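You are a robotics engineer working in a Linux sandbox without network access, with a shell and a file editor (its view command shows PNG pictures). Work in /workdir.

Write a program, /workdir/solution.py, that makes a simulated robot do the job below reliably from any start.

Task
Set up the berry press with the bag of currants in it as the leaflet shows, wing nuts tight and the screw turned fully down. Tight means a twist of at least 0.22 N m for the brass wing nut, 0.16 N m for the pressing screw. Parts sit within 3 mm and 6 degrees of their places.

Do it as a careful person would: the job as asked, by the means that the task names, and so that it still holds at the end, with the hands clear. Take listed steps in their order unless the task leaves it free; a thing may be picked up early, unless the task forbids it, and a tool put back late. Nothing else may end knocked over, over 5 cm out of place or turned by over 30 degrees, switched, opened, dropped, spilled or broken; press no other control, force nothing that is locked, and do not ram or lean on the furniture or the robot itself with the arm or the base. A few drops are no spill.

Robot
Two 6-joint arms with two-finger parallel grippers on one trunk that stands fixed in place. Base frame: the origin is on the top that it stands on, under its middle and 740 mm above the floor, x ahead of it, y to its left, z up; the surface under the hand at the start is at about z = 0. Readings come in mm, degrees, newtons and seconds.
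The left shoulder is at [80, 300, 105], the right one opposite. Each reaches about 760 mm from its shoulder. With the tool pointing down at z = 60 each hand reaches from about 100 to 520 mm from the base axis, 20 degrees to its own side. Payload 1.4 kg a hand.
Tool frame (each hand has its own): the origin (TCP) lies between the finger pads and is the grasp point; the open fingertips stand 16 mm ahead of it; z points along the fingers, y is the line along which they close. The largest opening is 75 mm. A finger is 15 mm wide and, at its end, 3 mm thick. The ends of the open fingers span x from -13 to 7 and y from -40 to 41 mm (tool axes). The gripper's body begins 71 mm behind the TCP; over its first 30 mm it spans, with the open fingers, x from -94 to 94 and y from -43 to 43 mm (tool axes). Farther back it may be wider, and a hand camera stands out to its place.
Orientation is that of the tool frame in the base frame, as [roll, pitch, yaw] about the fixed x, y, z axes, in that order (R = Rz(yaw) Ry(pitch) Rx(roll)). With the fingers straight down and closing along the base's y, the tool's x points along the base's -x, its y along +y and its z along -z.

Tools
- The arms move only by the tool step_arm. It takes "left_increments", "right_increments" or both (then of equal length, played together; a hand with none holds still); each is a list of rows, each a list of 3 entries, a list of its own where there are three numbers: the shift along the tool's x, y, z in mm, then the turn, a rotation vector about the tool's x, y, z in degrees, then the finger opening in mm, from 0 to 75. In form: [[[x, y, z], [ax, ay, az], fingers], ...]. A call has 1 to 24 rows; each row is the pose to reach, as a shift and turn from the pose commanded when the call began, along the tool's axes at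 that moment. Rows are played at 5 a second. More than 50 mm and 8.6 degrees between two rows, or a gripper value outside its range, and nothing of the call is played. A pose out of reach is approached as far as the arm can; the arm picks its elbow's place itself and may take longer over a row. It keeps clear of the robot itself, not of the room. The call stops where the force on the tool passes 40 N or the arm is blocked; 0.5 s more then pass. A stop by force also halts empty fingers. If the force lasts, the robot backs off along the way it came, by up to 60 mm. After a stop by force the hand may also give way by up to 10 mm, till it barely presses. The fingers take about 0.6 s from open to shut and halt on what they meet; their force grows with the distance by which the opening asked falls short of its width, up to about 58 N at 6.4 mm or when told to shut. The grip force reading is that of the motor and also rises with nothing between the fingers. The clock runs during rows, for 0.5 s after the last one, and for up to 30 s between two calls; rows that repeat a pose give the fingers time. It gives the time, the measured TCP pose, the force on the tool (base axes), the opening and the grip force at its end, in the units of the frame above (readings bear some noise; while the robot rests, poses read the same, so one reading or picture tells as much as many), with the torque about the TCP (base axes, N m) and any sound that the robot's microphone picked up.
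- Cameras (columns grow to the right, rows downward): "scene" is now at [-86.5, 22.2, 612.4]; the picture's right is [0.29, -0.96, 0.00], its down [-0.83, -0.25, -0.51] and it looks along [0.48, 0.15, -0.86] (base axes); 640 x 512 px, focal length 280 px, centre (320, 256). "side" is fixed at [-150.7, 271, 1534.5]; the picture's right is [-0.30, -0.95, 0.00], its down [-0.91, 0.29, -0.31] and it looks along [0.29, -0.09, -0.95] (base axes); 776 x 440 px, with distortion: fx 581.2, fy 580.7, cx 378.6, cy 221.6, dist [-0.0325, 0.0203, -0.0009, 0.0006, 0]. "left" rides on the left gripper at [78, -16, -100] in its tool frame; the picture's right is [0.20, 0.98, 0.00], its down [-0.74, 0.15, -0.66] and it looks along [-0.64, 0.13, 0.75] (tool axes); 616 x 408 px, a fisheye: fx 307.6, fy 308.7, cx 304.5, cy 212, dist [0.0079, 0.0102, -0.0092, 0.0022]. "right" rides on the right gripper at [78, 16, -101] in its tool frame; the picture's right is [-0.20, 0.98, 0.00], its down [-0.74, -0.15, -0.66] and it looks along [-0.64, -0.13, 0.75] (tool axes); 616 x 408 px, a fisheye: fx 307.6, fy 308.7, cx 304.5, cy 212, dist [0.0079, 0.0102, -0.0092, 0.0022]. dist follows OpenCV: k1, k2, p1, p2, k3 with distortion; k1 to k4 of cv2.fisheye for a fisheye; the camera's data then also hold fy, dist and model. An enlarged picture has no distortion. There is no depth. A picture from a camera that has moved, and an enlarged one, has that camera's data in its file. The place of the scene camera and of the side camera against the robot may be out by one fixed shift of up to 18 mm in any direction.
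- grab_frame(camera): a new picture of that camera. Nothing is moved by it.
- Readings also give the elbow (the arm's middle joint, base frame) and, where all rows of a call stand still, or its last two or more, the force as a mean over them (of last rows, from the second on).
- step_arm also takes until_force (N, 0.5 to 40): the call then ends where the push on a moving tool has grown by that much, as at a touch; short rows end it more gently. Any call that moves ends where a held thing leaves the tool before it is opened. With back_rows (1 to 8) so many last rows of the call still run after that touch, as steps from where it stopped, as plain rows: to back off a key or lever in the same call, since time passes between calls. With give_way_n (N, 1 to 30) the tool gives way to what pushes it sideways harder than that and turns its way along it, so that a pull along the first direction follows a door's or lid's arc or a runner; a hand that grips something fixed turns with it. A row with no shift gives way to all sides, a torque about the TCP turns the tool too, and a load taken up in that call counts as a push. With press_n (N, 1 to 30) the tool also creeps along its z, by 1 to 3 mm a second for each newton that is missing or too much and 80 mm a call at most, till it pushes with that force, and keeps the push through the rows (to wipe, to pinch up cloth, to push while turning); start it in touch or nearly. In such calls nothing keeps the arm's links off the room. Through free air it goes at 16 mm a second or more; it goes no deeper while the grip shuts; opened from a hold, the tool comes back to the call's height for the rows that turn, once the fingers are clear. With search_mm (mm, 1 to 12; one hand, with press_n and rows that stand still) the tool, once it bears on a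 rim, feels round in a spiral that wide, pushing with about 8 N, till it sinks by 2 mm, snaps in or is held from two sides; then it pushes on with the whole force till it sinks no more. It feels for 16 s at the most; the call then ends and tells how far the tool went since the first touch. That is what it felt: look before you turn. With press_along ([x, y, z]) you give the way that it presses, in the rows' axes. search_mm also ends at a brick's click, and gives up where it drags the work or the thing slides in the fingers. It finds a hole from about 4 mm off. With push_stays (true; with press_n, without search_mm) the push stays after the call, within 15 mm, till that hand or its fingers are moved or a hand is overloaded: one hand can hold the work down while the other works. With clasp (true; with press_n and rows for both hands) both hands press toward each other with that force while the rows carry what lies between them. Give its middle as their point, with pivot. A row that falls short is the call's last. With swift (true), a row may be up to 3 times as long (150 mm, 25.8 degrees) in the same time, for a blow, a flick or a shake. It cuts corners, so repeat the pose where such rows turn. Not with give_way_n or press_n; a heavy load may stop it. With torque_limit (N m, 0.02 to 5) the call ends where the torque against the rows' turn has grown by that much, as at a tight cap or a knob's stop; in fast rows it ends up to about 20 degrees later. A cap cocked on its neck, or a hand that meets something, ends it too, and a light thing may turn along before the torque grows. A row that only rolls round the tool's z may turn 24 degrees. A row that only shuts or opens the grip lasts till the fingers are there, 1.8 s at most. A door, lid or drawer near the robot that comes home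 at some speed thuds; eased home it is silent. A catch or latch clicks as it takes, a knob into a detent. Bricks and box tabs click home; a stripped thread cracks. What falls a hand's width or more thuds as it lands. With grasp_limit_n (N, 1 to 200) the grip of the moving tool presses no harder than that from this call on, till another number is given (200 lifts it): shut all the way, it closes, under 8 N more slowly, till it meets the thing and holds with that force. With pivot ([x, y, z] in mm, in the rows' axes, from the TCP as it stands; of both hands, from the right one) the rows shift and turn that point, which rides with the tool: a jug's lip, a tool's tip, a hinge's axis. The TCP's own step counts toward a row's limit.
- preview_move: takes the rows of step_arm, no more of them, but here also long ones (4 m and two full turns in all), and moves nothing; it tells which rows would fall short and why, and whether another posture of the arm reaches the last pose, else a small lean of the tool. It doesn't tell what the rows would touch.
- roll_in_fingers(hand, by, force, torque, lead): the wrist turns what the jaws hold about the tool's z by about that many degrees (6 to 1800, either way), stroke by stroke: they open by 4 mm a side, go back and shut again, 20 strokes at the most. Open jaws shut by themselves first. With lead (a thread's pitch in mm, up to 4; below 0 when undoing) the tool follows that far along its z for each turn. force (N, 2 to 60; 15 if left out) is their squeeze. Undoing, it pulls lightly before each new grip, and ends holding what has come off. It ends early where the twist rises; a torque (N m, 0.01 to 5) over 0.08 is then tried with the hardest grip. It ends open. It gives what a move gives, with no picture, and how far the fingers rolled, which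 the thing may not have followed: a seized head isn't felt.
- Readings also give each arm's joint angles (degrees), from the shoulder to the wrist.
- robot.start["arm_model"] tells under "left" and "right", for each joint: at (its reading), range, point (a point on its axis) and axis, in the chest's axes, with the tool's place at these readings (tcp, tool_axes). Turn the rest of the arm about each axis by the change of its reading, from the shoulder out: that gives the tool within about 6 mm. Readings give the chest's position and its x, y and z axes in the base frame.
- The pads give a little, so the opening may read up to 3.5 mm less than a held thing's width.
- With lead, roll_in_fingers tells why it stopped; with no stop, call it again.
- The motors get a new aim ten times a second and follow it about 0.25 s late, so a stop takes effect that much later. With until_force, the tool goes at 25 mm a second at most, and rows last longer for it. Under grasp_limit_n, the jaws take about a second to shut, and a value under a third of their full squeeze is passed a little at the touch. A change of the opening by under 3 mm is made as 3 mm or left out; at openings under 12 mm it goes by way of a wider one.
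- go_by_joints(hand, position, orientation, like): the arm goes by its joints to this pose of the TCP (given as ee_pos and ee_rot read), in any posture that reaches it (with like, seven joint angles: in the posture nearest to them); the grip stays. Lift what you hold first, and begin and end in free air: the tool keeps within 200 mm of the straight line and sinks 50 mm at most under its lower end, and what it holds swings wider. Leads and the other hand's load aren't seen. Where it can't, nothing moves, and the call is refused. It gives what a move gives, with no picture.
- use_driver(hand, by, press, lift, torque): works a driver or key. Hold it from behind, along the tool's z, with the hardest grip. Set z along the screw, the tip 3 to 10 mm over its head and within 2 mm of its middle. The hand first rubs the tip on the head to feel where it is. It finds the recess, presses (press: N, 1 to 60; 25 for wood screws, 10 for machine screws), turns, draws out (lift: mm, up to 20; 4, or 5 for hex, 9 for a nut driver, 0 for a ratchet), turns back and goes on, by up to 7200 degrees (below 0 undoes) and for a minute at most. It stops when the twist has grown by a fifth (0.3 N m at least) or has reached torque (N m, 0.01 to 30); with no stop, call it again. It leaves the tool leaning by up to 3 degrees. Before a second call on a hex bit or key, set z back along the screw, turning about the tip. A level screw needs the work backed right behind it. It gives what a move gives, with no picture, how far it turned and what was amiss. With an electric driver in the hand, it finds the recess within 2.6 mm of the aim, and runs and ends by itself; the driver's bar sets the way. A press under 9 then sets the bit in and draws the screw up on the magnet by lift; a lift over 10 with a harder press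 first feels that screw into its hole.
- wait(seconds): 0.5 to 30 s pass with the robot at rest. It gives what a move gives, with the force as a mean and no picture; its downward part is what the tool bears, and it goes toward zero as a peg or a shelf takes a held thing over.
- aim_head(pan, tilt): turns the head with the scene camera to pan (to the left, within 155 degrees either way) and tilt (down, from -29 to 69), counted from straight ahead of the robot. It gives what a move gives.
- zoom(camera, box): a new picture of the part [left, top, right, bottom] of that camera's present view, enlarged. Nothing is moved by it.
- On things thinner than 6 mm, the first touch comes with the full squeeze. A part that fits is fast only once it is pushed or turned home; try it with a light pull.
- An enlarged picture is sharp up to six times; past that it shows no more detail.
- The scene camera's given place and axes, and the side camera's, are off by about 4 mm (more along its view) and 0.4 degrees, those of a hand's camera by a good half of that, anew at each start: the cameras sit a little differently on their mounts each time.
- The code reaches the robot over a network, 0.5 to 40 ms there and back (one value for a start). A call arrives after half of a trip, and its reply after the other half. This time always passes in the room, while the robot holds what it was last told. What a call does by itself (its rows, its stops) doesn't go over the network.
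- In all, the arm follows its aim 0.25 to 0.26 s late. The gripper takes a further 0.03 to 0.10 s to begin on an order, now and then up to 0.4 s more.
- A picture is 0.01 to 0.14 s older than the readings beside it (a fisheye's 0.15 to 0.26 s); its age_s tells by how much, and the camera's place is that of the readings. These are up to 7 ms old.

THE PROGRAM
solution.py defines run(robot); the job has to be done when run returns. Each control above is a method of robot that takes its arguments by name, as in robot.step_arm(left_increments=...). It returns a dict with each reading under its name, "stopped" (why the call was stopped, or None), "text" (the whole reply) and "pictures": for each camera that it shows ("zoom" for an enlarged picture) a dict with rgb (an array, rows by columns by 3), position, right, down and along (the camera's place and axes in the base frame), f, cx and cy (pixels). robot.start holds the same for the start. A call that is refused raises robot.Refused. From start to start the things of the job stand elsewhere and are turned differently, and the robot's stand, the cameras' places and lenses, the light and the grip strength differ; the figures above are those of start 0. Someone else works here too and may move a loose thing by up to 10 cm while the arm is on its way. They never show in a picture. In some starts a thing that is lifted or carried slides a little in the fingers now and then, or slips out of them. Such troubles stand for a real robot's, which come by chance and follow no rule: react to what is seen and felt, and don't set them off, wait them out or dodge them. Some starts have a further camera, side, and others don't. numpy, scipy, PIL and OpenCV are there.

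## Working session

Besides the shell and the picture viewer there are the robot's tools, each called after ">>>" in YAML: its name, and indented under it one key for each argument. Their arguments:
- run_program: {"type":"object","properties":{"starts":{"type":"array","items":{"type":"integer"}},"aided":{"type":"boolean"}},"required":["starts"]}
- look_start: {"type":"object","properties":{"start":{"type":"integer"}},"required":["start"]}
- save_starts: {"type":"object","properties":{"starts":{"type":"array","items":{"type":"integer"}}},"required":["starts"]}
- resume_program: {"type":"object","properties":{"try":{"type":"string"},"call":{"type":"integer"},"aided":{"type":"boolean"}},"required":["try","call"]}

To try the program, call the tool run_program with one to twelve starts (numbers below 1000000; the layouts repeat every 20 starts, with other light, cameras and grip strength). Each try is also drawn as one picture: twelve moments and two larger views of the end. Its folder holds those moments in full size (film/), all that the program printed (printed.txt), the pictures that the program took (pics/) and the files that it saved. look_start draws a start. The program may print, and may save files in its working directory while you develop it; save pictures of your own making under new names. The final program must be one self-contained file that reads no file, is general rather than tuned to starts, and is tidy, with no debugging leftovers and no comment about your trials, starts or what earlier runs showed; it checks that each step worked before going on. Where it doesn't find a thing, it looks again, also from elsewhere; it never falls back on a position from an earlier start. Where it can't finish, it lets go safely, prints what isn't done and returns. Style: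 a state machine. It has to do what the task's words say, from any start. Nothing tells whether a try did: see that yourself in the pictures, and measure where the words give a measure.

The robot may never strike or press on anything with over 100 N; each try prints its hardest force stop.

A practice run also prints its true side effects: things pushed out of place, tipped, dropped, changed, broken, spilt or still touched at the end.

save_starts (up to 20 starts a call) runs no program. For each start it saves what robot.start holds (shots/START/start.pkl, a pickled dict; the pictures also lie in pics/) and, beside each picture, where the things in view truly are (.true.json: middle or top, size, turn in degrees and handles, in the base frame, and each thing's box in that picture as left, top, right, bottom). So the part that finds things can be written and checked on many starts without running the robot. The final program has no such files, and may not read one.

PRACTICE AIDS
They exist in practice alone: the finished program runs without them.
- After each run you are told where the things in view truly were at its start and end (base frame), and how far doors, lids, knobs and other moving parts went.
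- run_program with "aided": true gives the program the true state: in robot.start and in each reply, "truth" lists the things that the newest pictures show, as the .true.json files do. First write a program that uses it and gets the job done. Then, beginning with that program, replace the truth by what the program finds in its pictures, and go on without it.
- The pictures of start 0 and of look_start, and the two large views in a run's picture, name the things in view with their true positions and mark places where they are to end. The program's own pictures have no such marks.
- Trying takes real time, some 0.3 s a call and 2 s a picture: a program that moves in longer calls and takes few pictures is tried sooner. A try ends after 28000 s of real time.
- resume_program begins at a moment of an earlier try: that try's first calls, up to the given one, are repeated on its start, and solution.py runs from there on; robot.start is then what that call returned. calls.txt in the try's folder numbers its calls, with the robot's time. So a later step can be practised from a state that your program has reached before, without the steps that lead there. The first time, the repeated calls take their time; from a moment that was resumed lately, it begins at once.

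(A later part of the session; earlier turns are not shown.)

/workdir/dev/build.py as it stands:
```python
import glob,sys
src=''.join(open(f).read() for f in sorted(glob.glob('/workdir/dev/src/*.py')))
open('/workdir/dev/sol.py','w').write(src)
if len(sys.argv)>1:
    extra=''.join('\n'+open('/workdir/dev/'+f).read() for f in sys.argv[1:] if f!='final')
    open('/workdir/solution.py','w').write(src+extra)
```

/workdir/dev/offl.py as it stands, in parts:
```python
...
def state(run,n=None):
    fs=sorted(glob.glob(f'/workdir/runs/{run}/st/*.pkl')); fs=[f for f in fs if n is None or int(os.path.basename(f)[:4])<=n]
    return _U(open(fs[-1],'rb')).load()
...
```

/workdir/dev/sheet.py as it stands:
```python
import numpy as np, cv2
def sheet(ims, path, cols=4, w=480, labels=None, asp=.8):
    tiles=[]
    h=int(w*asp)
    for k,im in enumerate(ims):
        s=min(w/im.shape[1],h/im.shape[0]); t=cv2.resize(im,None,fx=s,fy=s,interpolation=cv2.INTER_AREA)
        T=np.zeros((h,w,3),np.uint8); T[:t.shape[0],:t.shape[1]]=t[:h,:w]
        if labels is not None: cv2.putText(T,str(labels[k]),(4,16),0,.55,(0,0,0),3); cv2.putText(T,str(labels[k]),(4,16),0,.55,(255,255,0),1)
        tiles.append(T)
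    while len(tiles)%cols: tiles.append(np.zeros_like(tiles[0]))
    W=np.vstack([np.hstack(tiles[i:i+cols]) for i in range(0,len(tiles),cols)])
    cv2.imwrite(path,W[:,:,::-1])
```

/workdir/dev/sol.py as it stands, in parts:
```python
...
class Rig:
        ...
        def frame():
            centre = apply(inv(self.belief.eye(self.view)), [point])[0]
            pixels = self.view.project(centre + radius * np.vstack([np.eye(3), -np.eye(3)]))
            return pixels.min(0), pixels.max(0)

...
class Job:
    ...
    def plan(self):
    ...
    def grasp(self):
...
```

```bash
cd /workdir/dev; export OMP_NUM_THREADS=1; cat > t86.py <<'E'
from offl import *
j=state(sys.argv[1],int(sys.argv[2])) if (sys:=__import__('sys')) else None
j.take_hand=lambda h:None
r=j.plan(); m=j.move; print(r.__name__,j.name,m.hand,m.grasp.lean,m.grasp.width,m.grasp.frame[2,3],m.cost,m.final,m.seat[:3,3])
E
python3 t86.py 071_start168 675; sort -t'(' -k2 o1.txt | head -3; python3 - <<'E'
import re
for f in('o1.txt','o2.txt'):
    for l in open(f):
        for w in l.split()[1:-1]:
            c=[float(x) for x in re.findall(r'\(([\d.]+)\)',w)]
            if c and (c[-1]>7 or c[0]>11): print(l.split()[0],w)
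E
./cf call=675
```

```text
approach screw right 40 13.4 43.0 9.528383632006179 False [120.   142.87   6.69]
9 gr:l8w57z7(2.2) ha:l24(1.4) ha:r32(2.4) pi:r32(1.8) pi:l56(4.7) ba:l24(1.0) di:l16(0.9) yo:r32(2.6) nu:l24(1.6)/l124 nu:r32(2.0)/r120 sc:l32w13z43(3.2)/l0 9
13 gr:l8w57z7(2.2) ha:r16(1.2) ha:l40(3.9) pi:r24(1.3) pi:r32(3.3) ba:l32(1.3) di:r16(1.9) yo:r32(3.0) nu:r32(2.5)/l120 nu:r24(2.1)/r124 sc:r24w13z43(3.1)/r0 10
12 gr:l8w57z7(2.3) ha:l16(1.2) ha:r32(2.4) pi:r32(1.8) pi:r40(3.7) ba:l24(0.8) di:l16(0.8) yo:r32(2.6) nu:l24(1.5)/l144 nu:r32(4.0)/r124 sc:r16w13z43(5.0)/l0 10
6 sc:r-12w13z38(8.5)/l0
10 sc:r-24w13z38(15.0)>r24w13z43(3.3)/r0
17 sc:r-12w13z38(8.1)/l0
```

>>> resume_program:
  try: "071_start168"
  call: 675

```text
start 168: the program ran to its end; ended at 1078 s after 109 calls; force stops 0; side effects: none; picture: runs/072_start168/film.png
truly, at the start (base frame, mm): wooden drain grid middle [337.0, 670.0, 8.0], turned -154.0 degrees; stave basket half middle [186.0, 283.0, 45.0], turned -21.0 degrees; stave basket half middle [135.0, 536.0, 45.0], turned -110.0 degrees; brass-headed pin middle [288.0, -124.0, 47.0], turned -118.0 degrees; brass-headed pin middle [262.0, -173.0, 47.0], turned -118.0 degrees; tied bag of currants middle [425.0, 478.0, 37.0], turned -101.0 degrees; green pressing disc middle [247.0, 53.0, 14.0], turned 152.0 degrees; green yoke middle [414.0, -119.0, 9.0], turned -89.0 degrees; brass wing nut middle [154.0, -79.0, 11.0], turned 145.0 degrees; brass wing nut middle [441.0, 85.0, 11.0], turned 136.0 degrees; pressing screw middle [548.0, 20.0, 10.0], turned -68.0 degrees; pin holder middle [309.0, -167.0, 20.0], turned -118.0 degrees; berry press leaflet middle [699.0, 250.0, 133.0], turned -90.0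 degrees
truly, at the end (base frame, mm): wooden drain grid middle [349.0, 250.0, 38.0], turned 89.0 degrees; stave basket half middle [350.0, 224.0, 81.0], turned 90.0 degrees; stave basket half middle [350.0, 277.0, 81.0], turned -90.0 degrees; brass-headed pin middle [278.0, 251.0, 94.0], turned -70.0 degrees; brass-headed pin middle [423.0, 250.0, 94.0], turned -45.0 degrees; tied bag of currants middle [350.0, 249.0, 83.0], turned -143.0 degrees; green pressing disc middle [350.0, 249.0, 112.0], turned -177.0 degrees; green yoke middle [351.0, 250.0, 153.0], turned -90.0 degrees; brass wing nut middle [350.0, 150.0, 169.0], turned 169.0 degrees; brass wing nut middle [350.0, 350.0, 169.0], turned 159.0 degrees; pressing screw middle [351.0, 250.0, 170.0], turned 75.0 degrees
The press is set up.
done 11 {} {'right half': 1, 'left half': 2} sim 1078 wall 159 calls 784 rss 153
```

```bash
cd /workdir/dev; grep "== approach" ../runs/072_start168/log.txt | cut -c1-100; ./cf; python3 build.py x_dev.py
```

```text
[677 947] == approach | screw screw right lean 40 w13.4 cost 9.5 final False wall 5
[698 981] == approach | screw screw left lean -12 w13.4 cost 5.7 final True wall 35
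```

>>> run_program:
  starts: [172,182,186,187,171,188]

```text
start 172: the program ran to its end; ended at 1148 s after 816 calls; force stops 0; side effects: none; picture: runs/073_start172/film.png
truly, at the start (base frame, mm): wooden drain grid middle [452.0, 409.0, 8.0], turned 139.0 degrees; stave basket half middle [118.0, 131.0, 45.0], turned 147.0 degrees; stave basket half middle [226.0, 373.0, 45.0], turned -108.0 degrees; brass-headed pin middle [220.0, -332.0, 47.0], turned -89.0 degrees; brass-headed pin middle [221.0, -388.0, 47.0], turned -89.0 degrees; tied bag of currants middle [510.0, 253.0, 37.0], turned -54.0 degrees; green pressing disc middle [158.0, -132.0, 14.0], turned 51.0 degrees; green yoke middle [464.0, -265.0, 9.0], turned -77.0 degrees; brass wing nut middle [498.0, 128.0, 11.0], turned -34.0 degrees; brass wing nut middle [470.0, -82.0, 11.0], turned -47.0 degrees; pressing screw middle [446.0, -389.0, 10.0], turned -34.0 degrees; pin holder middle [259.0, -359.0, 20.0], turned -89.0 degrees; berry press leaflet middle [717.0, 83.0, 133.0], turned -90.0 degrees; must basin middle [690.0, 530.0, 43.0], turned -90.0 degrees
truly, at the end (base frame, mm): wooden drain grid middle [350.0, 51.0, 38.0], turned 91.0 degrees; stave basket half middle [351.0, 25.0, 81.0], turned 90.0 degrees; stave basket half middle [350.0, 77.0, 81.0], turned -89.0 degrees; brass-headed pin middle [423.0, 52.0, 94.0], turned -31.0 degrees; brass-headed pin middle [278.0, 50.0, 94.0], turned 1.0 degrees; tied bag of currants middle [349.0, 50.0, 83.0], turned -98.0 degrees; green pressing disc middle [351.0, 51.0, 112.0], turned 90.0 degrees; green yoke middle [350.0, 50.0, 153.0], turned -90.0 degrees; brass wing nut middle [350.0, 150.0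, 169.0], turned -35.0 degrees; brass wing nut middle [350.0, -50.0, 169.0], turned -129.0 degrees; pressing screw middle [350.0, 50.0, 170.0], turned -166.0 degrees
The press is set up.
done 11 {} {'left half': 1, 'right half': 1, 'back pin': 2} sim 1148 wall 1441 calls 816 rss 464

start 182: the program ran to its end; ended at 1232 s after 903 calls; force stops 0; side effects: none; picture: runs/073_start182/film.png
truly, at the start (base frame, mm): wooden drain grid middle [334.0, 645.0, 8.0], turned 158.0 degrees; stave basket half middle [243.0, 478.0, 45.0], turned 40.0 degrees; stave basket half middle [166.0, 630.0, 45.0], turned 80.0 degrees; brass-headed pin middle [240.0, -79.0, 47.0], turned -97.0 degrees; brass-headed pin middle [233.0, -134.0, 47.0], turned -97.0 degrees; tied bag of currants middle [518.0, 316.0, 37.0], turned -81.0 degrees; green pressing disc middle [288.0, 42.0, 14.0], turned -19.0 degrees; green yoke middle [418.0, -200.0, 9.0], turned -99.0 degrees; brass wing nut middle [558.0, 195.0, 11.0], turned 147.0 degrees; brass wing nut middle [554.0, -49.0, 11.0], turned -153.0 degrees; pressing screw middle [238.0, -254.0, 10.0], turned 8.0 degrees; pin holder middle [275.0, -111.0, 20.0], turned -97.0 degrees; berry press leaflet middle [716.0, 249.0, 133.0], turned -90.0 degrees
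truly, at the end (base frame, mm): wooden drain grid middle [350.0, 250.0, 38.0], turned 89.0 degrees; stave basket half middle [350.0, 276.0, 81.0], turned -90.0 degrees; stave basket half middle [351.0, 224.0, 81.0], turned 90.0 degrees; brass-headed pin middle [279.0, 250.0, 94.0], turned -42.0 degrees; brass-headed pin middle [423.0, 250.0, 94.0], turned -29.0 degrees; tied bag of currants middle [349.0, 250.0, 83.0], turned -64.0 degrees; green pressing disc middle [350.0, 250.0, 112.0], turned 24.0 degrees; green yoke middle [350.0, 249.0, 153.0], turned -90.0 degrees; brass wing nut middle [350.0, 350.0, 169.0], turned 160.0 degrees; brass wing nut middle [350.0, 150.0, 169.0], turned -130.0 degrees; pressing screw middle [350.0, 249.0, 170.0], turned -20.0 degrees
screw: the screw is not to be seen on its thread
The press is set up.
done 11 {'screw': 1} {'right half': 1, 'left half': 1, 'back pin': 1} sim 1232 wall 1604 calls 903 rss 480

start 186: the program ran to its end; ended at 1213 s after 910 calls; force stops 0; side effects: none; picture: runs/073_start186/film.png
truly, at the start (base frame, mm): wooden drain grid middle [417.0, 479.0, 8.0], turned -50.0 degrees; stave basket half middle [170.0, 334.0, 45.0], turned -11.0 degrees; stave basket half middle [238.0, 521.0, 45.0], turned -115.0 degrees; brass-headed pin middle [182.0, -124.0, 47.0], turned -102.0 degrees; brass-headed pin middle [170.0, -179.0, 47.0], turned -102.0 degrees; tied bag of currants middle [482.0, 284.0, 37.0], turned 34.0 degrees; green pressing disc middle [133.0, 114.0, 14.0], turned 6.0 degrees; green yoke middle [525.0, 45.0, 9.0], turned -70.0 degrees; brass wing nut middle [343.0, -11.0, 11.0], turned 35.0 degrees; brass wing nut middle [277.0, -42.0, 11.0], turned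 43.0 degrees; pressing screw middle [416.0, -229.0, 10.0], turned 94.0 degrees; pin holder middle [214.0, -160.0, 20.0], turned -102.0 degrees
truly, at the end (base frame, mm): wooden drain grid middle [350.0, 149.0, 38.0], turned -90.0 degrees; stave basket half middle [350.0, 123.0, 81.0], turned 89.0 degrees; stave basket half middle [351.0, 176.0, 81.0], turned -91.0 degrees; brass-headed pin middle [278.0, 150.0, 94.0], turned -57.0 degrees; brass-headed pin middle [422.0, 148.0, 94.0], turned -47.0 degrees; tied bag of currants middle [350.0, 149.0, 83.0], turned 17.0 degrees; green pressing disc middle [350.0, 150.0, 112.0], turned 45.0 degrees; green yoke middle [350.0, 150.0, 153.0], turned -89.0 degrees; brass wing nut middle [350.0, 50.0, 169.0], turned 34.0 degrees; brass wing nut middle [350.0, 250.0, 169.0], turned -19.0 degrees; pressing screw middle [350.0, 150.0, 170.0], turned 149.0 degrees
The press is set up.
done 11 {} {'left half': 2, 'right half': 1, 'back pin': 1, 'yoke': 1, 'front pin': 1} sim 1213 wall 1509 calls 910 rss 485

start 187: the program ran to its end; ended at 1089 s after 778 calls; force stops 0; side effects: none; picture: runs/073_start187/film.png
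truly, at the start (base frame, mm): wooden drain grid middle [501.0, -200.0, 8.0], turned 142.0 degrees; stave basket half middle [180.0, -154.0, 45.0], turned 121.0 degrees; stave basket half middle [262.0, 71.0, 45.0], turned 80.0 degrees; brass-headed pin middle [272.0, -610.0, 47.0], turned -99.0 degrees; brass-headed pin middle [263.0, -666.0, 47.0], turned -99.0 degrees; tied bag of currants middle [484.0, 195.0, 37.0], turned -147.0 degrees; green pressing disc middle [200.0, -389.0, 14.0], turned 31.0 degrees; green yoke middle [497.0, -670.0, 9.0], turned 135.0 degrees; brass wing nut middle [378.0, -465.0, 11.0], turned -103.0 degrees; brass wing nut middle [550.0, -373.0, 11.0], turned -142.0 degrees; pressing screw middle [96.0, -614.0, 10.0], turned -101.0 degrees; pin holder middle [305.0, -644.0, 20.0], turned -99.0 degrees; must basin middle [690.0, 230.0, 43.0], turned -90.0 degrees
truly, at the end (base frame, mm): wooden drain grid middle [351.0, -250.0, 38.0], turned -90.0 degrees; stave basket half middle [350.0, -275.0, 81.0], turned 90.0 degrees; stave basket half middle [350.0, -223.0, 81.0], turned -90.0 degrees; brass-headed pin middle [278.0, -250.0, 94.0], turned -46.0 degrees; brass-headed pin middle [423.0, -250.0, 94.0], turned -46.0 degrees; tied bag of currants middle [352.0, -250.0, 83.0], turned 106.0 degrees; green pressing disc middle [350.0, -249.0, 112.0], turned 130.0 degrees; green yoke middle [350.0, -250.0, 153.0], turned -90.0 degrees; brass wing nut middle [350.0, -350.0, 169.0], turned -22.0 degrees; brass wing nut middle [350.0, -150.0, 169.0], turned -156.0 degrees; pressing screw middle [350.0, -250.0, 170.0], turned 104.0 degrees
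The press is set up.
done 11 {} {'bag': 1} sim 1088 wall 1381 calls 778 rss 490

start 171: the program ran to its end; ended at 1184 s after 865 calls; force stops 0; side effects: none; picture: runs/073_start171/film.png
truly, at the start (base frame, mm): wooden drain grid middle [507.0, 290.0, 8.0], turned -93.0 degrees; stave basket half middle [140.0, 121.0, 45.0], turned -76.0 degrees; stave basket half middle [263.0, 377.0, 45.0], turned 37.0 degrees; brass-headed pin middle [245.0, -342.0, 47.0], turned -97.0 degrees; brass-headed pin middle [239.0, -398.0, 47.0], turned -97.0 degrees; tied bag of currants middle [441.0, 137.0, 37.0], turned -139.0 degrees; green pressing disc middle [297.0, -232.0, 14.0], turned -120.0 degrees; green yoke middle [459.0, -333.0, 9.0], turned -97.0 degrees; brass wing nut middle [139.0, -426.0, 11.0], turned -7.0 degrees; brass wing nut middle [289.0, -468.0, 11.0], turned -131.0 degrees; pressing screw middle [115.0, -90.0, 10.0], turned -92.0 degrees; pin holder middle [280.0, -375.0, 20.0], turned -97.0 degrees; must basin middle [640.0, 480.0, 43.0], turned -90.0 degrees; berry press leaflet middle [637.0, -40.0, 133.0], turned -86.0 degrees
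truly, at the end (base frame, mm): wooden drain grid middle [300.0, 0.0, 38.0], turned -90.0 degrees; stave basket half middle [300.0, 27.0, 81.0], turned -90.0 degrees; stave basket half middle [300.0, -25.0, 81.0], turned 90.0 degrees; brass-headed pin middle [373.0, 1.0, 94.0], turned -60.0 degrees; brass-headed pin middle [228.0, 0.0, 94.0], turned -11.0 degrees; tied bag of currants middle [301.0, 0.0, 83.0], turned -152.0 degrees; green pressing disc middle [300.0, 0.0, 112.0], turned -90.0 degrees; green yoke middle [300.0, 1.0, 153.0], turned -90.0 degrees; brass wing nut middle [300.0, -100.0, 169.0], turned 6.0 degrees; brass wing nut middle [300.0, 100.0, 169.0], turned -126.0 degrees; pressing screw middle [300.0, 1.0, 170.0], turned 100.0 degrees
The press is set up.
done 11 {} {'right half': 2, 'left half': 2, 'front pin': 1} sim 1184 wall 1474 calls 865 rss 484

start 188: the program ran to its end; ended at 1168 s after 873 calls; force stops 0; side effects: none; picture: runs/073_start188/film.png
truly, at the start (base frame, mm): wooden drain grid middle [337.0, 670.0, 8.0], turned -154.0 degrees; stave basket half middle [186.0, 283.0, 45.0], turned -21.0 degrees; stave basket half middle [135.0, 536.0, 45.0], turned -110.0 degrees; brass-headed pin middle [288.0, -124.0, 47.0], turned -118.0 degrees; brass-headed pin middle [262.0, -173.0, 47.0], turned -118.0 degrees; tied bag of currants middle [425.0, 478.0, 37.0], turned -101.0 degrees; green pressing disc middle [247.0, 53.0, 14.0], turned 152.0 degrees; green yoke middle [414.0, -119.0, 9.0], turned -89.0 degrees; brass wing nut middle [154.0, -79.0, 11.0], turned 145.0 degrees; brass wing nut middle [441.0, 85.0, 11.0], turned 136.0 degrees; pressing screw middle [548.0, 20.0, 10.0], turned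 -68.0 degrees; pin holder middle [309.0, -167.0, 20.0], turned -118.0 degrees; berry press leaflet middle [699.0, 250.0, 133.0], turned -90.0 degrees
truly, at the end (base frame, mm): wooden drain grid middle [350.0, 251.0, 38.0], turned 90.0 degrees; stave basket half middle [351.0, 224.0, 81.0], turned 90.0 degrees; stave basket half middle [350.0, 276.0, 81.0], turned -89.0 degrees; brass-headed pin middle [278.0, 250.0, 94.0], turned -62.0 degrees; brass-headed pin middle [422.0, 251.0, 94.0], turned -46.0 degrees; tied bag of currants middle [349.0, 251.0, 83.0], turned -143.0 degrees; green pressing disc middle [350.0, 250.0, 112.0], turned -178.0 degrees; green yoke middle [350.0, 250.0, 153.0], turned -90.0 degrees; brass wing nut middle [350.0, 150.0, 169.0], turned 169.0 degrees; brass wing nut middle [350.0, 350.0, 169.0], turned 161.0 degrees; pressing screw middle [350.0, 250.0, 170.0], turned 78.0 degrees
left half: the half is turned otherwise than it seemed
left half: the half is turned otherwise than it seemed
The press is set up.
done 11 {'left half': 2} {'right half': 2, 'left half': 2, 'front pin': 1} sim 1168 wall 1503 calls 873 rss 483
```

```bash
cd /workdir/dev; for s in 172 182 186 187 171 188; do grep "== approach | screw" ../runs/073_start$s/log.txt | cut -c1-90; done; grep -n -B22 -A22 "!! Trouble" ../runs/073_start182/log.txt | grep -v "see . press\|see . half\|see . pin" | cut -c1-175
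```

```text
[725 1040] == approach | screw screw right lean 48 w13.4 cost 5.8 final True wall 1317
[717 1016] == approach | screw screw right lean -12 w13.4 cost 5.9 final True wall 1306
[815 1137] == approach | screw screw left lean 40 w23.8 cost 1.9 final True wall 1479
[781 1066] == approach | screw screw right lean -12 w13.4 cost 7.4 final True wall 1345
[692 994] == approach | screw screw right lean -12 w13.4 cost 6.2 final True wall 1254
[753 1058] == approach | screw screw left lean 0 w13.4 cost 7.5 final False wall 1331
[773 1085] == approach | screw screw left lean 40 w13.4 cost 4.3 final True wall 1358
[763 1039] == approach | screw screw right lean 40 w13.4 cost 9.5 final False wall 1355
[782 1071] == approach | screw screw left lean -12 w13.4 cost 5.7 final True wall 1383
1370-[792 1112]   > step_arm l 2r -2.9 -0.1 1.9 | 0.0 0.0 0.0 g0  @ 350.9 286.0 200.2 F -2.1 0.2 -0.7 M -0.02 0.06 0.00 gap 0.0 4.1  
1371-[793 1112]   > step_arm l 2r -2.9 -0.6 1.9 | 0.0 0.0 0.0 g0  @ 353.2 285.5 199.8 F -4.4 0.1 -1.6 M -0.01 -0.09 0.03 gap 0.0 4.7  
1372-[794 1113]   > step_arm l 2r -2.9 -0.8 1.8 | 0.0 0.0 0.0 g0  @ 353.6 284.9 199.8 F -5.3 2.1 1.3 M -0.05 -0.13 -0.04 gap 0.0 4.7  
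1373-[795 1114]   > step_arm l 2r -2.9 -0.8 1.8 | 0.0 0.0 0.0 g0  @ 354.0 285.1 199.6 F -5.6 2.1 1.8 M -0.04 -0.01 -0.08 gap 0.0 4.2  
1374-[796 1115]   > step_arm l 2r -2.9 -0.7 1.8 | 0.0 0.0 0.0 g0  @ 354.4 285.1 199.3 F -8.5 1.9 5.5 M -0.06 -0.18 -0.04 gap 0.0 5.0  
1375-[797 1116]   > step_arm l 2r -2.9 -0.7 1.8 | 0.0 0.0 0.0 g0  @ 354.7 285.1 199.1 F -8.9 1.5 7.0 M -0.08 -0.16 -0.03 gap 0.0 4.4  
1376-[798 1117]   > step_arm l 2r -2.9 -0.6 1.8 | 0.0 0.0 0.0 g0  @ 355.2 284.7 199.0 F -10.6 3.7 10.4 M -0.09 -0.10 -0.05 gap 0.0 4.2  
1377-[799 1118]   > step_arm l 2r -2.9 -0.6 1.9 | 0.0 0.0 0.0 g0  @ 356.0 284.6 198.1 F -10.3 3.9 11.3 M -0.04 -0.07 -0.04 gap 0.0 5.3  
1378-[800 1119]   > step_arm l 2r -2.9 -0.6 1.9 | 0.0 0.0 0.0 g0  @ 356.8 284.2 197.4 F -12.4 3.4 10.7 M 0.01 -0.12 -0.08 gap 0.0 4.8  
1379-[801 1120]   > step_arm l 2r -2.9 -0.6 1.8 | 0.0 0.0 0.0 g0  @ 357.3 284.1 197.4 F -12.3 3.2 10.1 M -0.01 -0.22 -0.08 gap 0.0 4.5  
1380-[802 1121]   > step_arm l 2r -2.9 -0.6 1.9 | 0.0 0.0 0.0 g0  @ 358.3 283.5 196.5 F -12.1 4.3 12.2 M -0.04 -0.10 -0.04 gap 0.0 4.5  
1381-[803 1122]   > step_arm l 2r -2.9 -0.6 1.9 | 0.0 0.0 0.0 g0  @ 358.7 283.4 196.6 F -13.0 4.4 12.3 M -0.03 -0.16 -0.10 gap 0.0 4.2  
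1382-[804 1124]   > step_arm l 9r 47.7 2.6 -30.3 | -0.0 -0.1 -0.1 g0  @ 334.8 285.1 201.0 F 2.5 -0.4 2.1 M 0.02 -0.02 0.07 gap 0.0 4.0  
1384-[805 1124]     see l screw OK q0.46 v0.61 inn 1.8 -0.3 4.8 -0.2 -0.3 25.3 | on press 1.4 0.8 6.5 -0.6 1.0 57.9 | press 1.2 -0.9 121.9 -0.3 1.3 96.2
1385-[805 1124] == stir | screw screw  wall 1464
1386-[806 1125]   > step_arm l 3r -25.2 9.4 11.9 | -0.0 0.0 0.0 g0  @ 360.5 290.1 203.5 F -2.9 0.0 -3.6 M 0.03 0.06 0.04 gap 0.0 4.1  
1387-[807 1126]   > step_arm l 3r -20.9 -12.0 13.6 | 0.0 -0.1 -0.1 g0  @ 382.2 273.2 203.1 F -3.1 1.1 -1.3 M 0.01 0.09 -0.05 gap 0.0 4.3  
1388-[808 1127]   > step_arm l 3r -10.1 -25.3 6.2 | 0.1 -0.2 -0.1 g0  @ 390.3 248.3 203.3 F -0.2 1.9 2.4 M 0.00 0.08 -0.08 gap 0.0 4.2  
1390-[809 1127]     see l screw NO q0.22 v0.94 inn 0.8 2.3 4.6 0.5 0.0 -25.0 | on press 1.4 0.8 6.5 -0.6 1.0 57.9 | press 1.2 -0.9 120.0 -1.1 0.4 -19.7
1391-[809 1127]     see l screw NO q0.28 v0.84 inn 0.2 -0.8 -0.9 -0.1 -0.4 -10.0 | on press 0.0 0.0 0.0 0.0 0.0 0.0 | press 0.3 -0.8 120.0 0.0 0.0 100.0
1392:[809 1127] !! Trouble the screw is not to be seen on its thread
1393-[809 1127] == recover | screw screw  wall 1471
1394-[810 1129]   > step_arm l 2r 1.4 1.8 -1.2 | -0.5 0.1 0.5 g0  @ 391.0 248.7 203.2 F -1.3 1.1 -1.4 M 0.05 0.04 0.02 gap 0.0 4.2  
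1395-[811 1130]   > step_arm l 1r 0.0 0.0 0.0 | 0.0 0.0 0.0 g20  @ 391.1 249.2 202.9 F 2.8 0.3 2.0 M 0.01 0.07 0.00 gap 19.9 0.0  
1396-[812 1131]   > step_arm l 4r -8.2 0.5 -12.6 | 0.0 0.0 0.0 g20  @ 392.6 249.4 219.6 F -1.7 0.6 -1.9 M 0.02 -0.06 -0.01 gap 19.9 0.1  
1397-[813 1137]   > step_arm l 24r 592.2 334.4 -325.8 | -79.5 -0.1 -108.5 g20  @ -214.5 691.4 181.8 F 2.2 -2.3 -0.3 M -0.03 -0.01 0.03 gap 19.9 0.0  
1398-[814 1137]   > step_arm l 1r 0.0 -0.0 0.0 | 0.0 0.0 -0.0 g20  @ -214.9 691.0 181.9 F -0.9 -0.5 0.6 M -0.01 -0.01 -0.02 gap 19.9 0.1  
1399-[815 1137]     see s screw OK q0.61 v0.84 inn 6.8 0.8 -2.3 1.2 8.0 -12.0 | on press 6.1 -1.5 -1.1 3.5 6.6 -12.4 | press 2.5 0.8 119.3 1.3 7.7 -32.0
1400-[815 1137] == plan | screw screw  wall 1479
1401-[815 1137] == approach | screw screw left lean 40 w23.8 cost 1.9 final True wall 1479
1402-[816 1143]   > step_arm l 23r 476.1 -213.5 -489.7 | 92.7 -0.2 126.1 g40  @ 347.8 258.4 248.6 F 2.5 0.2 1.1 M 0.01 -0.08 0.04 gap 39.9 0.1  
1404-[817 1143]     see l screw OK q0.65 v0.83 inn -4.0 -6.9 5.2 0.0 1.8 1.6 | on press 0.2 -5.4 4.1 3.8 7.7 -11.2 | press -4.2 -2.8 124.6 1.4 8.8 -30.8
1405-[817 1143] == grasp | screw screw  wall 1482
1406-[818 1144]   > step_arm l 4r 2.9 -8.6 16.5 | -0.3 1.7 -1.1 g40  @ 347.5 247.3 233.1 F -0.9 2.4 1.7 M -0.03 0.02 -0.02 gap 39.9 0.0  
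1408-[819 1144]     see l screw OK q0.58 v0.83 inn 0.2 0.3 0.1 0.6 0.4 0.3 | on press 0.4 -5.2 4.1 4.1 7.7 -11.1 | press -4.0 -2.4 124.6 1.7 8.9 -30.7
1409-[820 1146]   > step_arm l 5r 3.4 -0.3 18.8 | -0.5 -0.0 -0.3 g40  @ 353.6 244.2 214.1 F 2.2 0.3 2.7 M 0.00 0.05 -0.04 gap 39.9 0.1  
1411-[821 1146]     see l screw OK q0.48 v0.85 inn -0.5 0.3 0.8 0.8 0.2 0.1 | on press 0.3 -5.1 4.4 4.4 7.7 -11.0 | press -4.1 -2.1 124.9 2.0 8.9 -30.6
1412-[822 1147]   > step_arm l 3r -0.0 0.0 -0.0 | 0.0 0.0 0.0 g0 grasp_limit_n=60 @ 355.4 246.2 215.2 F -2.6 2.0 -0.5 M 0.01 -0.16 -0.05 gap 23.1 59.5  
1413-[823 1149]   > step_arm l 4r -12.9 0.5 -21.4 | 0.0 0.0 0.0 g0  @ 356.6 245.8 237.9 F -1.7 0.6 -5.3 M -0.01 -0.12 0.02 gap 23.1 59.6  
```

```bash
cd /workdir/dev; grep -n -B8 -A10 "!! Trouble" ../runs/073_start188/log.txt | grep -v "see . press" | cut -c1-165; sed -n 150,215p src/g_eyes.py
```

```text
449-[263 301]     see l pin 2 OK q0.50 v0.65 inn -0.4 0.0 -4.3 -0.9 2.8 -0.3 | on press 1.1 -1.3 -2.9 -0.1 0.2 -0.4 | press -70.6 -1.3 49.9 -0.1 0.2 -0.4
450-[263 301]     see l pin 2 OK q0.50 v0.65 inn -0.4 0.0 -4.3 -0.9 2.8 -0.3 | on press 1.1 -1.3 -2.9 -0.1 0.2 -0.4 | press -70.6 -1.3 49.9 -0.1 0.2 -0.4
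451-[263 301] == plan | back pin pin 2  wall 474
452-[263 301] == approach | left half half 2 left lean 24 w6.4 cost 1.4 final True wall 475
453-[264 304]   > step_arm l 6r -35.2 -1.4 39.2 | -25.1 -14.6 19.8 g22  @ 306.8 288.9 170.9 F -0.9 1.3 -0.1 M 0.01 0.05 -0.01 gap 21.8 0.1  
455-[265 304]     see l half 2 OK q0.68 v0.66 inn 0.0 0.3 -0.1 0.0 -0.2 0.1 | on press 0.9 0.9 -0.2 0.0 -0.1 2.3 | press 0.9 0.9 36.0 -0.1 -0.1 92.3
456-[265 304]     see l half 2 OK q0.65 v0.49 inn 0.1 0.4 0.4 -0.2 -0.2 -0.0 | on press 0.6 0.7 -0.2 0.0 -0.1 2.3 | press 0.6 0.7 36.0 -0.1 -0.1 136.8
457:[265 304] !! Trouble the half is turned otherwise than it seemed
458-[265 304] == recover | left half half 2  wall 478
459-[266 306]   > step_arm l 1r -0.0 0.0 0.0 | 0.0 0.0 0.0 g42  @ 306.7 288.7 170.5 F 1.9 -1.8 2.0 M -0.02 0.05 0.02 gap 42.2 0.2  
460-[267 307]   > step_arm l 4r -5.8 0.6 -13.8 | 0.0 0.0 0.0 g42  @ 308.3 288.7 185.7 F -1.7 0.7 -1.9 M -0.03 0.02 0.01 gap 42.2 0.0  
461-[268 312]   > step_arm l 20r 194.6 630.3 -55.8 | -46.4 -11.7 -77.8 g42  @ -216.9 688.8 185.2 F 2.6 -3.3 -1.9 M -0.01 -0.01 0.05 gap 42.2 0.1  
462-[269 312]     see s half 2 OK q0.57 v0.89 inn -0.1 0.3 0.1 -0.0 -0.0 0.1 | on press 0.6 0.5 -0.2 0.0 -0.1 2.4 | press 0.6 0.5 36.0 -0.1 -0.1 136.9
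463-[269 312] == plan | left half half 2  wall 484
464-[269 312] == approach | left half half 2 left lean 24 w6.4 cost 1.8 final True wall 485
465-[270 318]   > step_arm l 23r 488.2 -218.8 -394.9 | 57.9 9.5 96.8 g22  @ 324.9 305.0 168.3 F -0.2 -0.2 0.6 M 0.00 0.00 -0.03 gap 21.8 0.0  
467-[271 318]     see l half 2 OK q0.65 v0.50 inn 0.2 0.3 1.0 -0.1 -0.0 -0.2 | on press 0.6 0.4 -0.2 0.0 -0.1 2.3 | press 0.6 0.4 36.0 -0.1 -0.1 136.8
468-[271 318]     see l half 2 OK q0.68 v0.61 inn 0.2 -0.4 -0.3 0.1 -0.1 -0.3 | on press 0.7 0.6 -0.2 0.1 -0.1 2.0 | press 0.7 0.6 36.0 -0.1 -0.1 92.0
469:[271 318] !! Trouble the half is turned otherwise than it seemed
470-[271 318] == recover | left half half 2  wall 491
471-[272 319]   > step_arm l 1r 0.0 0.0 -0.0 | 0.0 0.0 0.0 g42  @ 324.8 305.4 168.2 F -0.5 0.0 0.4 M -0.01 -0.02 0.02 gap 42.2 0.1  
472-[273 321]   > step_arm l 4r -5.8 0.5 -13.8 | 0.0 0.0 0.0 g42  @ 322.8 305.3 182.3 F -1.4 0.4 -0.9 M 0.00 -0.04 0.00 gap 42.2 0.0  
473-[274 325]   > step_arm l 20r 415.5 494.9 -151.5 | -57.5 -9.6 -97.0 g42  @ -215.4 691.8 177.9 F 2.2 -3.6 -2.0 M -0.04 0.00 -0.01 gap 42.2 0.1  
474-[274 325] == hunt | left half half 2  wall 496
475-[275 330]   > step_arm l 19r 461.4 -182.1 -418.3 | 55.8 49.3 78.0 g42  @ 290.6 287.7 203.5 F 1.7 -0.1 0.6 M 0.02 -0.05 0.01 gap 42.2 0.0  
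476-[276 331]   > step_arm l 1r 0.0 -0.0 0.0 | 0.0 0.0 0.0 g75  @ 290.7 287.6 203.4 F 1.2 -0.4 1.1 M 0.02 0.00 -0.02 gap 75.1 0.1  
478-[277 331]     see l half 2 OK q0.63 v0.84 inn 0.6 0.9 0.1 -0.3 -0.4 1.9 | on press -0.9 0.6 0.1 0.4 -0.3 1.9 | press 0.8 0.9 36.1 0.0 -0.6 91.9
479-[277 331]       tint half 2 0.84
            self.belief.loosen(name, np.divide(most, 3))
            for half, point in lugs.items():
                self.belief.tie(name, half, point, LUG_PLAY)
            return self.measure(picture, name)
        clarity = kind_of(name).clarity
        before, matches = self.belief.covariance.copy(), []
        for sigmas, handicap, in_view in ((np.zeros(6) if doubt is None else doubt, 0, 0), (most, 0.06, 0.15)):
            self.belief.loosen(name, sigmas)
            match = self.match(picture, name)
            quality = match[0].quality - handicap if match[0] and match[0].in_view > in_view else 0
            matches.append((quality, sigmas, match))
            self.belief.covariance = before.copy()
            if quality > 0.62 * clarity:
                break
        quality, sigmas, match = max(matches, key=lambda entry: entry[0])
        if quality < GOOD_MATCH * clarity:
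            return False
        self.belief.loosen(name, sigmas)
        self.absorb(*match)
        return True

    def mistaken(self, picture, name, fallen=False):
        """Turn a thing to that one of its likenesses which the picture bears out best. Says if it was wrong."""
        kind, place, before = kind_of(name), self.belief.places[name], self.belief.covariance.copy()
        remainder, turns = place.remainder, list(turn(Z, kind.likenesses))
        if fallen and kind is KINDS["half"]:
            turns.append(shift(z=HALF_HEIGHT) @ turn(X, 180))
        self.belief.loosen(name, on_top(1.5, 6))

        def quality(other):
            place.remainder = remainder @ other
            found = self.match(picture, name)[0]
            return found.quality - 0.02 * (other is not HERE) if found else 0

        best = max([HERE, *turns], key=quality) if turns else HERE
        place.remainder = remainder @ best
        if best is HERE:
            self.belief.covariance = before
        else:
            self.measure(picture, name)
        return best is not HERE

    def glance(self, name, doubt=None):
        """Measure a thing in a close-up of the scene camera."""
        picture = self.rig.close_up(self.belief.middle(name), kind_of(name).shape.radius + 25)
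        return self.measure(picture, name, doubt)

    def top_view(self, picture, centre, reach, margin=180, but=()):
        return TopView(picture, self.belief.eye(picture), self.cover(picture, but), centre, reach, margin)

    def suppose(self, name, guess):
        """Put a thing where it is guessed to be, and fit it to the picture."""
        self.belief.put(name, "table", guess.pose, LEANING if guess.leaning else on_top(5, 5))
        sight = self.belief.middle(name) - self.belief.eye(guess.picture)[:3, 3]
        self.belief.loosen_along(name, 12 * guess.leaning * sight / norm(sight))
        return self.match(guess.picture, name)

    def sift(self, name, guesses):
        """Those guesses that their pictures bear out."""
        for guess in guesses:
            guess.quality = self.credit(guess.picture, name, self.suppose(name, guess)[0]) - 0.04 * guess.leaning
            del self.belief.places[name]
        return [guess for guess in guesses if guess.quality >= SURE_MATCH]

    def adopt(self, name, guesses):
        """Place a thing by the best of the guesses. Says if there is any."""
```

```bash
cd /workdir/dev; sed -n 1,149p src/g_eyes.py
```

```text
# ---------------------------------------------------------------------------------- seeing

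GOOD_MATCH, FAIR_MATCH, SURE_MATCH, CONVINCING = 0.42, 0.5, 0.55, 0.68
LIKELY, LEAST_TINT = 0.3, 0.25
HEAD_PLAY, LUG_PLAY = 3, (1.2, 1.2, 1.8, 1.8)
LEANING = np.array([3, 3, 3, 6, 6, 6])
LEDGES = (0, 10, 40, 105, 127)
TILES = tuple((x, y) for y in range(600, -601, -300) for x in (190, 490))
BEHIND_PRESS = (165, 100, 0)
SWEEP = ((450, 180), (480, 450), (330, 680), (100, 600), (270, 440), (170, 70))


def model_noise(shape, pose):
    """The covariance of a body's twist that the flaws of its model leave, most along the line of sight."""
    sight = shape.centre - inv(pose)[:3, 3]
    noise = np.diag([0.2 ** 2] * 3 + [np.degrees(0.15 / shape.radius) ** 2] * 3)
    noise[:3, :3] += np.outer(sight, sight) * (0.15 / shape.radius) ** 2
    lever = np.eye(6)
    lever[:3, 3:] = np.radians(np.cross(np.eye(3), shape.centre))
    return lever @ noise @ lever.T


def on_top(spread, turned):
    """The sigmas of a thing that can slide on what it stands on."""
    return np.array([spread, spread, 0, 0, 0, turned])


@dataclass
class Guess:
    """Where a picture suggests that a thing lies: flat on the table, or leaning on something."""
    score: float
    pose: np.ndarray
    picture: Picture
    leaning: bool = False
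    quality: float = 0


def best_of(guesses, count, possible, least=LIKELY):
    """So many of the guesses with the highest scores, among those whose poses are possible."""
    ranked = sorted((guess for guess in guesses if guess.score > least), key=lambda guess: -guess.score)
    return list(itertools.islice((guess for guess in ranked if possible(guess.pose)), count))


class Eyes:
    """Finds and measures things in pictures, and tells the belief."""

    def __init__(self, rig):
        self.rig, self.belief = rig, rig.belief
        self.doubtful = set()

    def cover(self, picture, but=()):
        """A test for points, in the camera's axes, that the robot or a thing hides."""
        eye = inv(self.belief.eye(picture))
        bodies = [(kind_of(name).shape, eye @ self.belief.pose(name)) for name in self.belief.places if name not in but]
        bodies += [(gripper_shape(round(self.rig.gap[hand])), eye @ self.belief.pose(hand)) for hand in SIDE]
        bodies.append((MAST, eye))
        centres, radii = [], []
        for hand in SIDE:
            points, sizes = balls_at(hand, 0, self.belief.frames(hand))
            thick = sizes > (40 if hand == picture.camera else 14.5)
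            centres.append(apply(eye, points[thick]))
            radii.append(sizes[thick])
        return lambda points: hidden(points, bodies) | behind_balls(points, np.vstack(centres), np.concatenate(radii))

    def match(self, picture, name):
        """The best fit of a thing near where it is expected, with what the filter needs to use it."""
        pose, slopes = self.belief.linearise(
            lambda state: inv(self.belief.eye(picture, state)) @ self.belief.pose(name, state))
        shape = kind_of(name).shape
        noise = model_noise(shape, pose)
        covariance = slopes @ self.belief.covariance @ slopes.T + noise
        found = Fit(picture, shape, pose, covariance, self.cover(picture, [name])).best()
        if found and name == "disc" and self.only_rim(self.belief.eye(picture) @ found.pose):
            found = None
        if found and name.startswith("half") and self.wrong_staves(name, pose, found):
            found = None
        if found and not kind_of(name).period:
            found.information[5] = found.information[:, 5] = 0
        return found, pose, slopes, noise

    def only_rim(self, pose):
        """Whether a fit takes the basket's rim for the edge of the disc, which can't lie flat in the mouth."""
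        if "press" not in self.belief.places or self.belief.places["disc"].parent in SIDE:
            return False
        pose = inv(self.belief.pose("press")) @ pose
        return abs(pose[2, 3] - TRAY_FLOOR - HALF_HEIGHT) < 12 and norm(pose[:2, 3]) < 10 and tilt_of(pose) < 6

    def wrong_staves(self, name, pose, found):
        """Whether a fit may take each stave of a half on the press for the next: too little is in view to tell."""
        turned = abs(yaw_of(inv(pose) @ found.pose))
        return self.belief.places[name].parent == "press" and found.in_view < 0.45 and turned > STAVE / 2

    def tints(self, picture, name, pose=None):
        """How much a thing shows of each of its colours, the most telling first; NaN if too little of it is in view."""
        kind = kind_of(name)
        pose = inv(self.belief.eye(picture)) @ self.belief.pose(name) if pose is None else pose
        surface = kind.shape.cloud(kind.shape.radius / 16)
        points, colours = apply(pose, surface), kind.colours(surface)
        pixels = picture.project(points)
        seen = picture.shows(pixels) & ~self.cover(picture, [name])(points) & ~hidden(points, [(kind.shape, pose)])
        columns, rows = pixels[seen].round().astype(int).T
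        shares = [picture.colours[colour, rows, columns][colours[seen] == colour] for colour in np.unique(colours)]
        return [share.mean() for share in shares if len(share) >= 12] or [np.nan] if kind.colour else [1]

    def in_view(self, picture, name):
        """The share of a thing's edges that a picture should show."""
        pose = inv(self.belief.eye(picture)) @ self.belief.pose(name)
        fit = Fit(picture, kind_of(name).shape, pose, np.zeros((6, 6)), self.cover(picture, [name]))
        return len(fit.expected[0]) / fit.edge_count

    def credit(self, picture, name, found):
        """How well a fit bears a thing out: by its edges, by how much of it is in view, and by its colours."""
        tints = self.tints(picture, name, found.pose) if found else [0]
        if tints[0] > LEAST_TINT:
            flaws = 0.6 * max(0.6 - found.in_view, 0) + 0.06 * (tints[-1] < LEAST_TINT)
            return found.quality / kind_of(name).clarity - flaws
        return 0

    def absorb(self, found, pose, slopes, noise):
        noise = noise + np.linalg.inv(found.information + 1e-4 * np.eye(6))
        self.belief.observe(slopes, untwist(inv(pose) @ found.pose), noise)

    def measure(self, picture, name, doubt=None, least=GOOD_MATCH):
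        """Refine a thing's place from a picture. With doubt, it may have moved that much. Says if it was seen."""
        before = self.belief.covariance.copy()
        if doubt is not None:
            self.belief.loosen(name, doubt)
        match = self.match(picture, name)
        if match[0] is None or match[0].quality < least * kind_of(name).clarity:
            self.belief.covariance = before
            return False
        self.absorb(*match)
        return True

    def lugs_round(self, name):
        """For a pin that is down in the basket's lugs, each half and the point of its lugs."""
        poses = {half: self.belief.relative(name, half) for half in self.belief.places if half.startswith("half")}
        return {half: (0, np.copysign(LUG_SPACING, pose[1, 3])) for half, pose in poses.items()
                if name.startswith("pin") and tilt_of(pose) < 15
                and (abs(abs(pose[:3, 3]) - (0, LUG_SPACING, TOP_LUG - PIN_SHAFT)) < (8, 8, 14)).all()}

    def follow(self, picture, name, doubt, most):
        """Measure a thing that has moved little, as a rule, but may have moved more.

        Of a pin in its lugs little more than the head is in view, so the lugs help to tell where it stands.
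        """
        if lugs := self.lugs_round(name):
```

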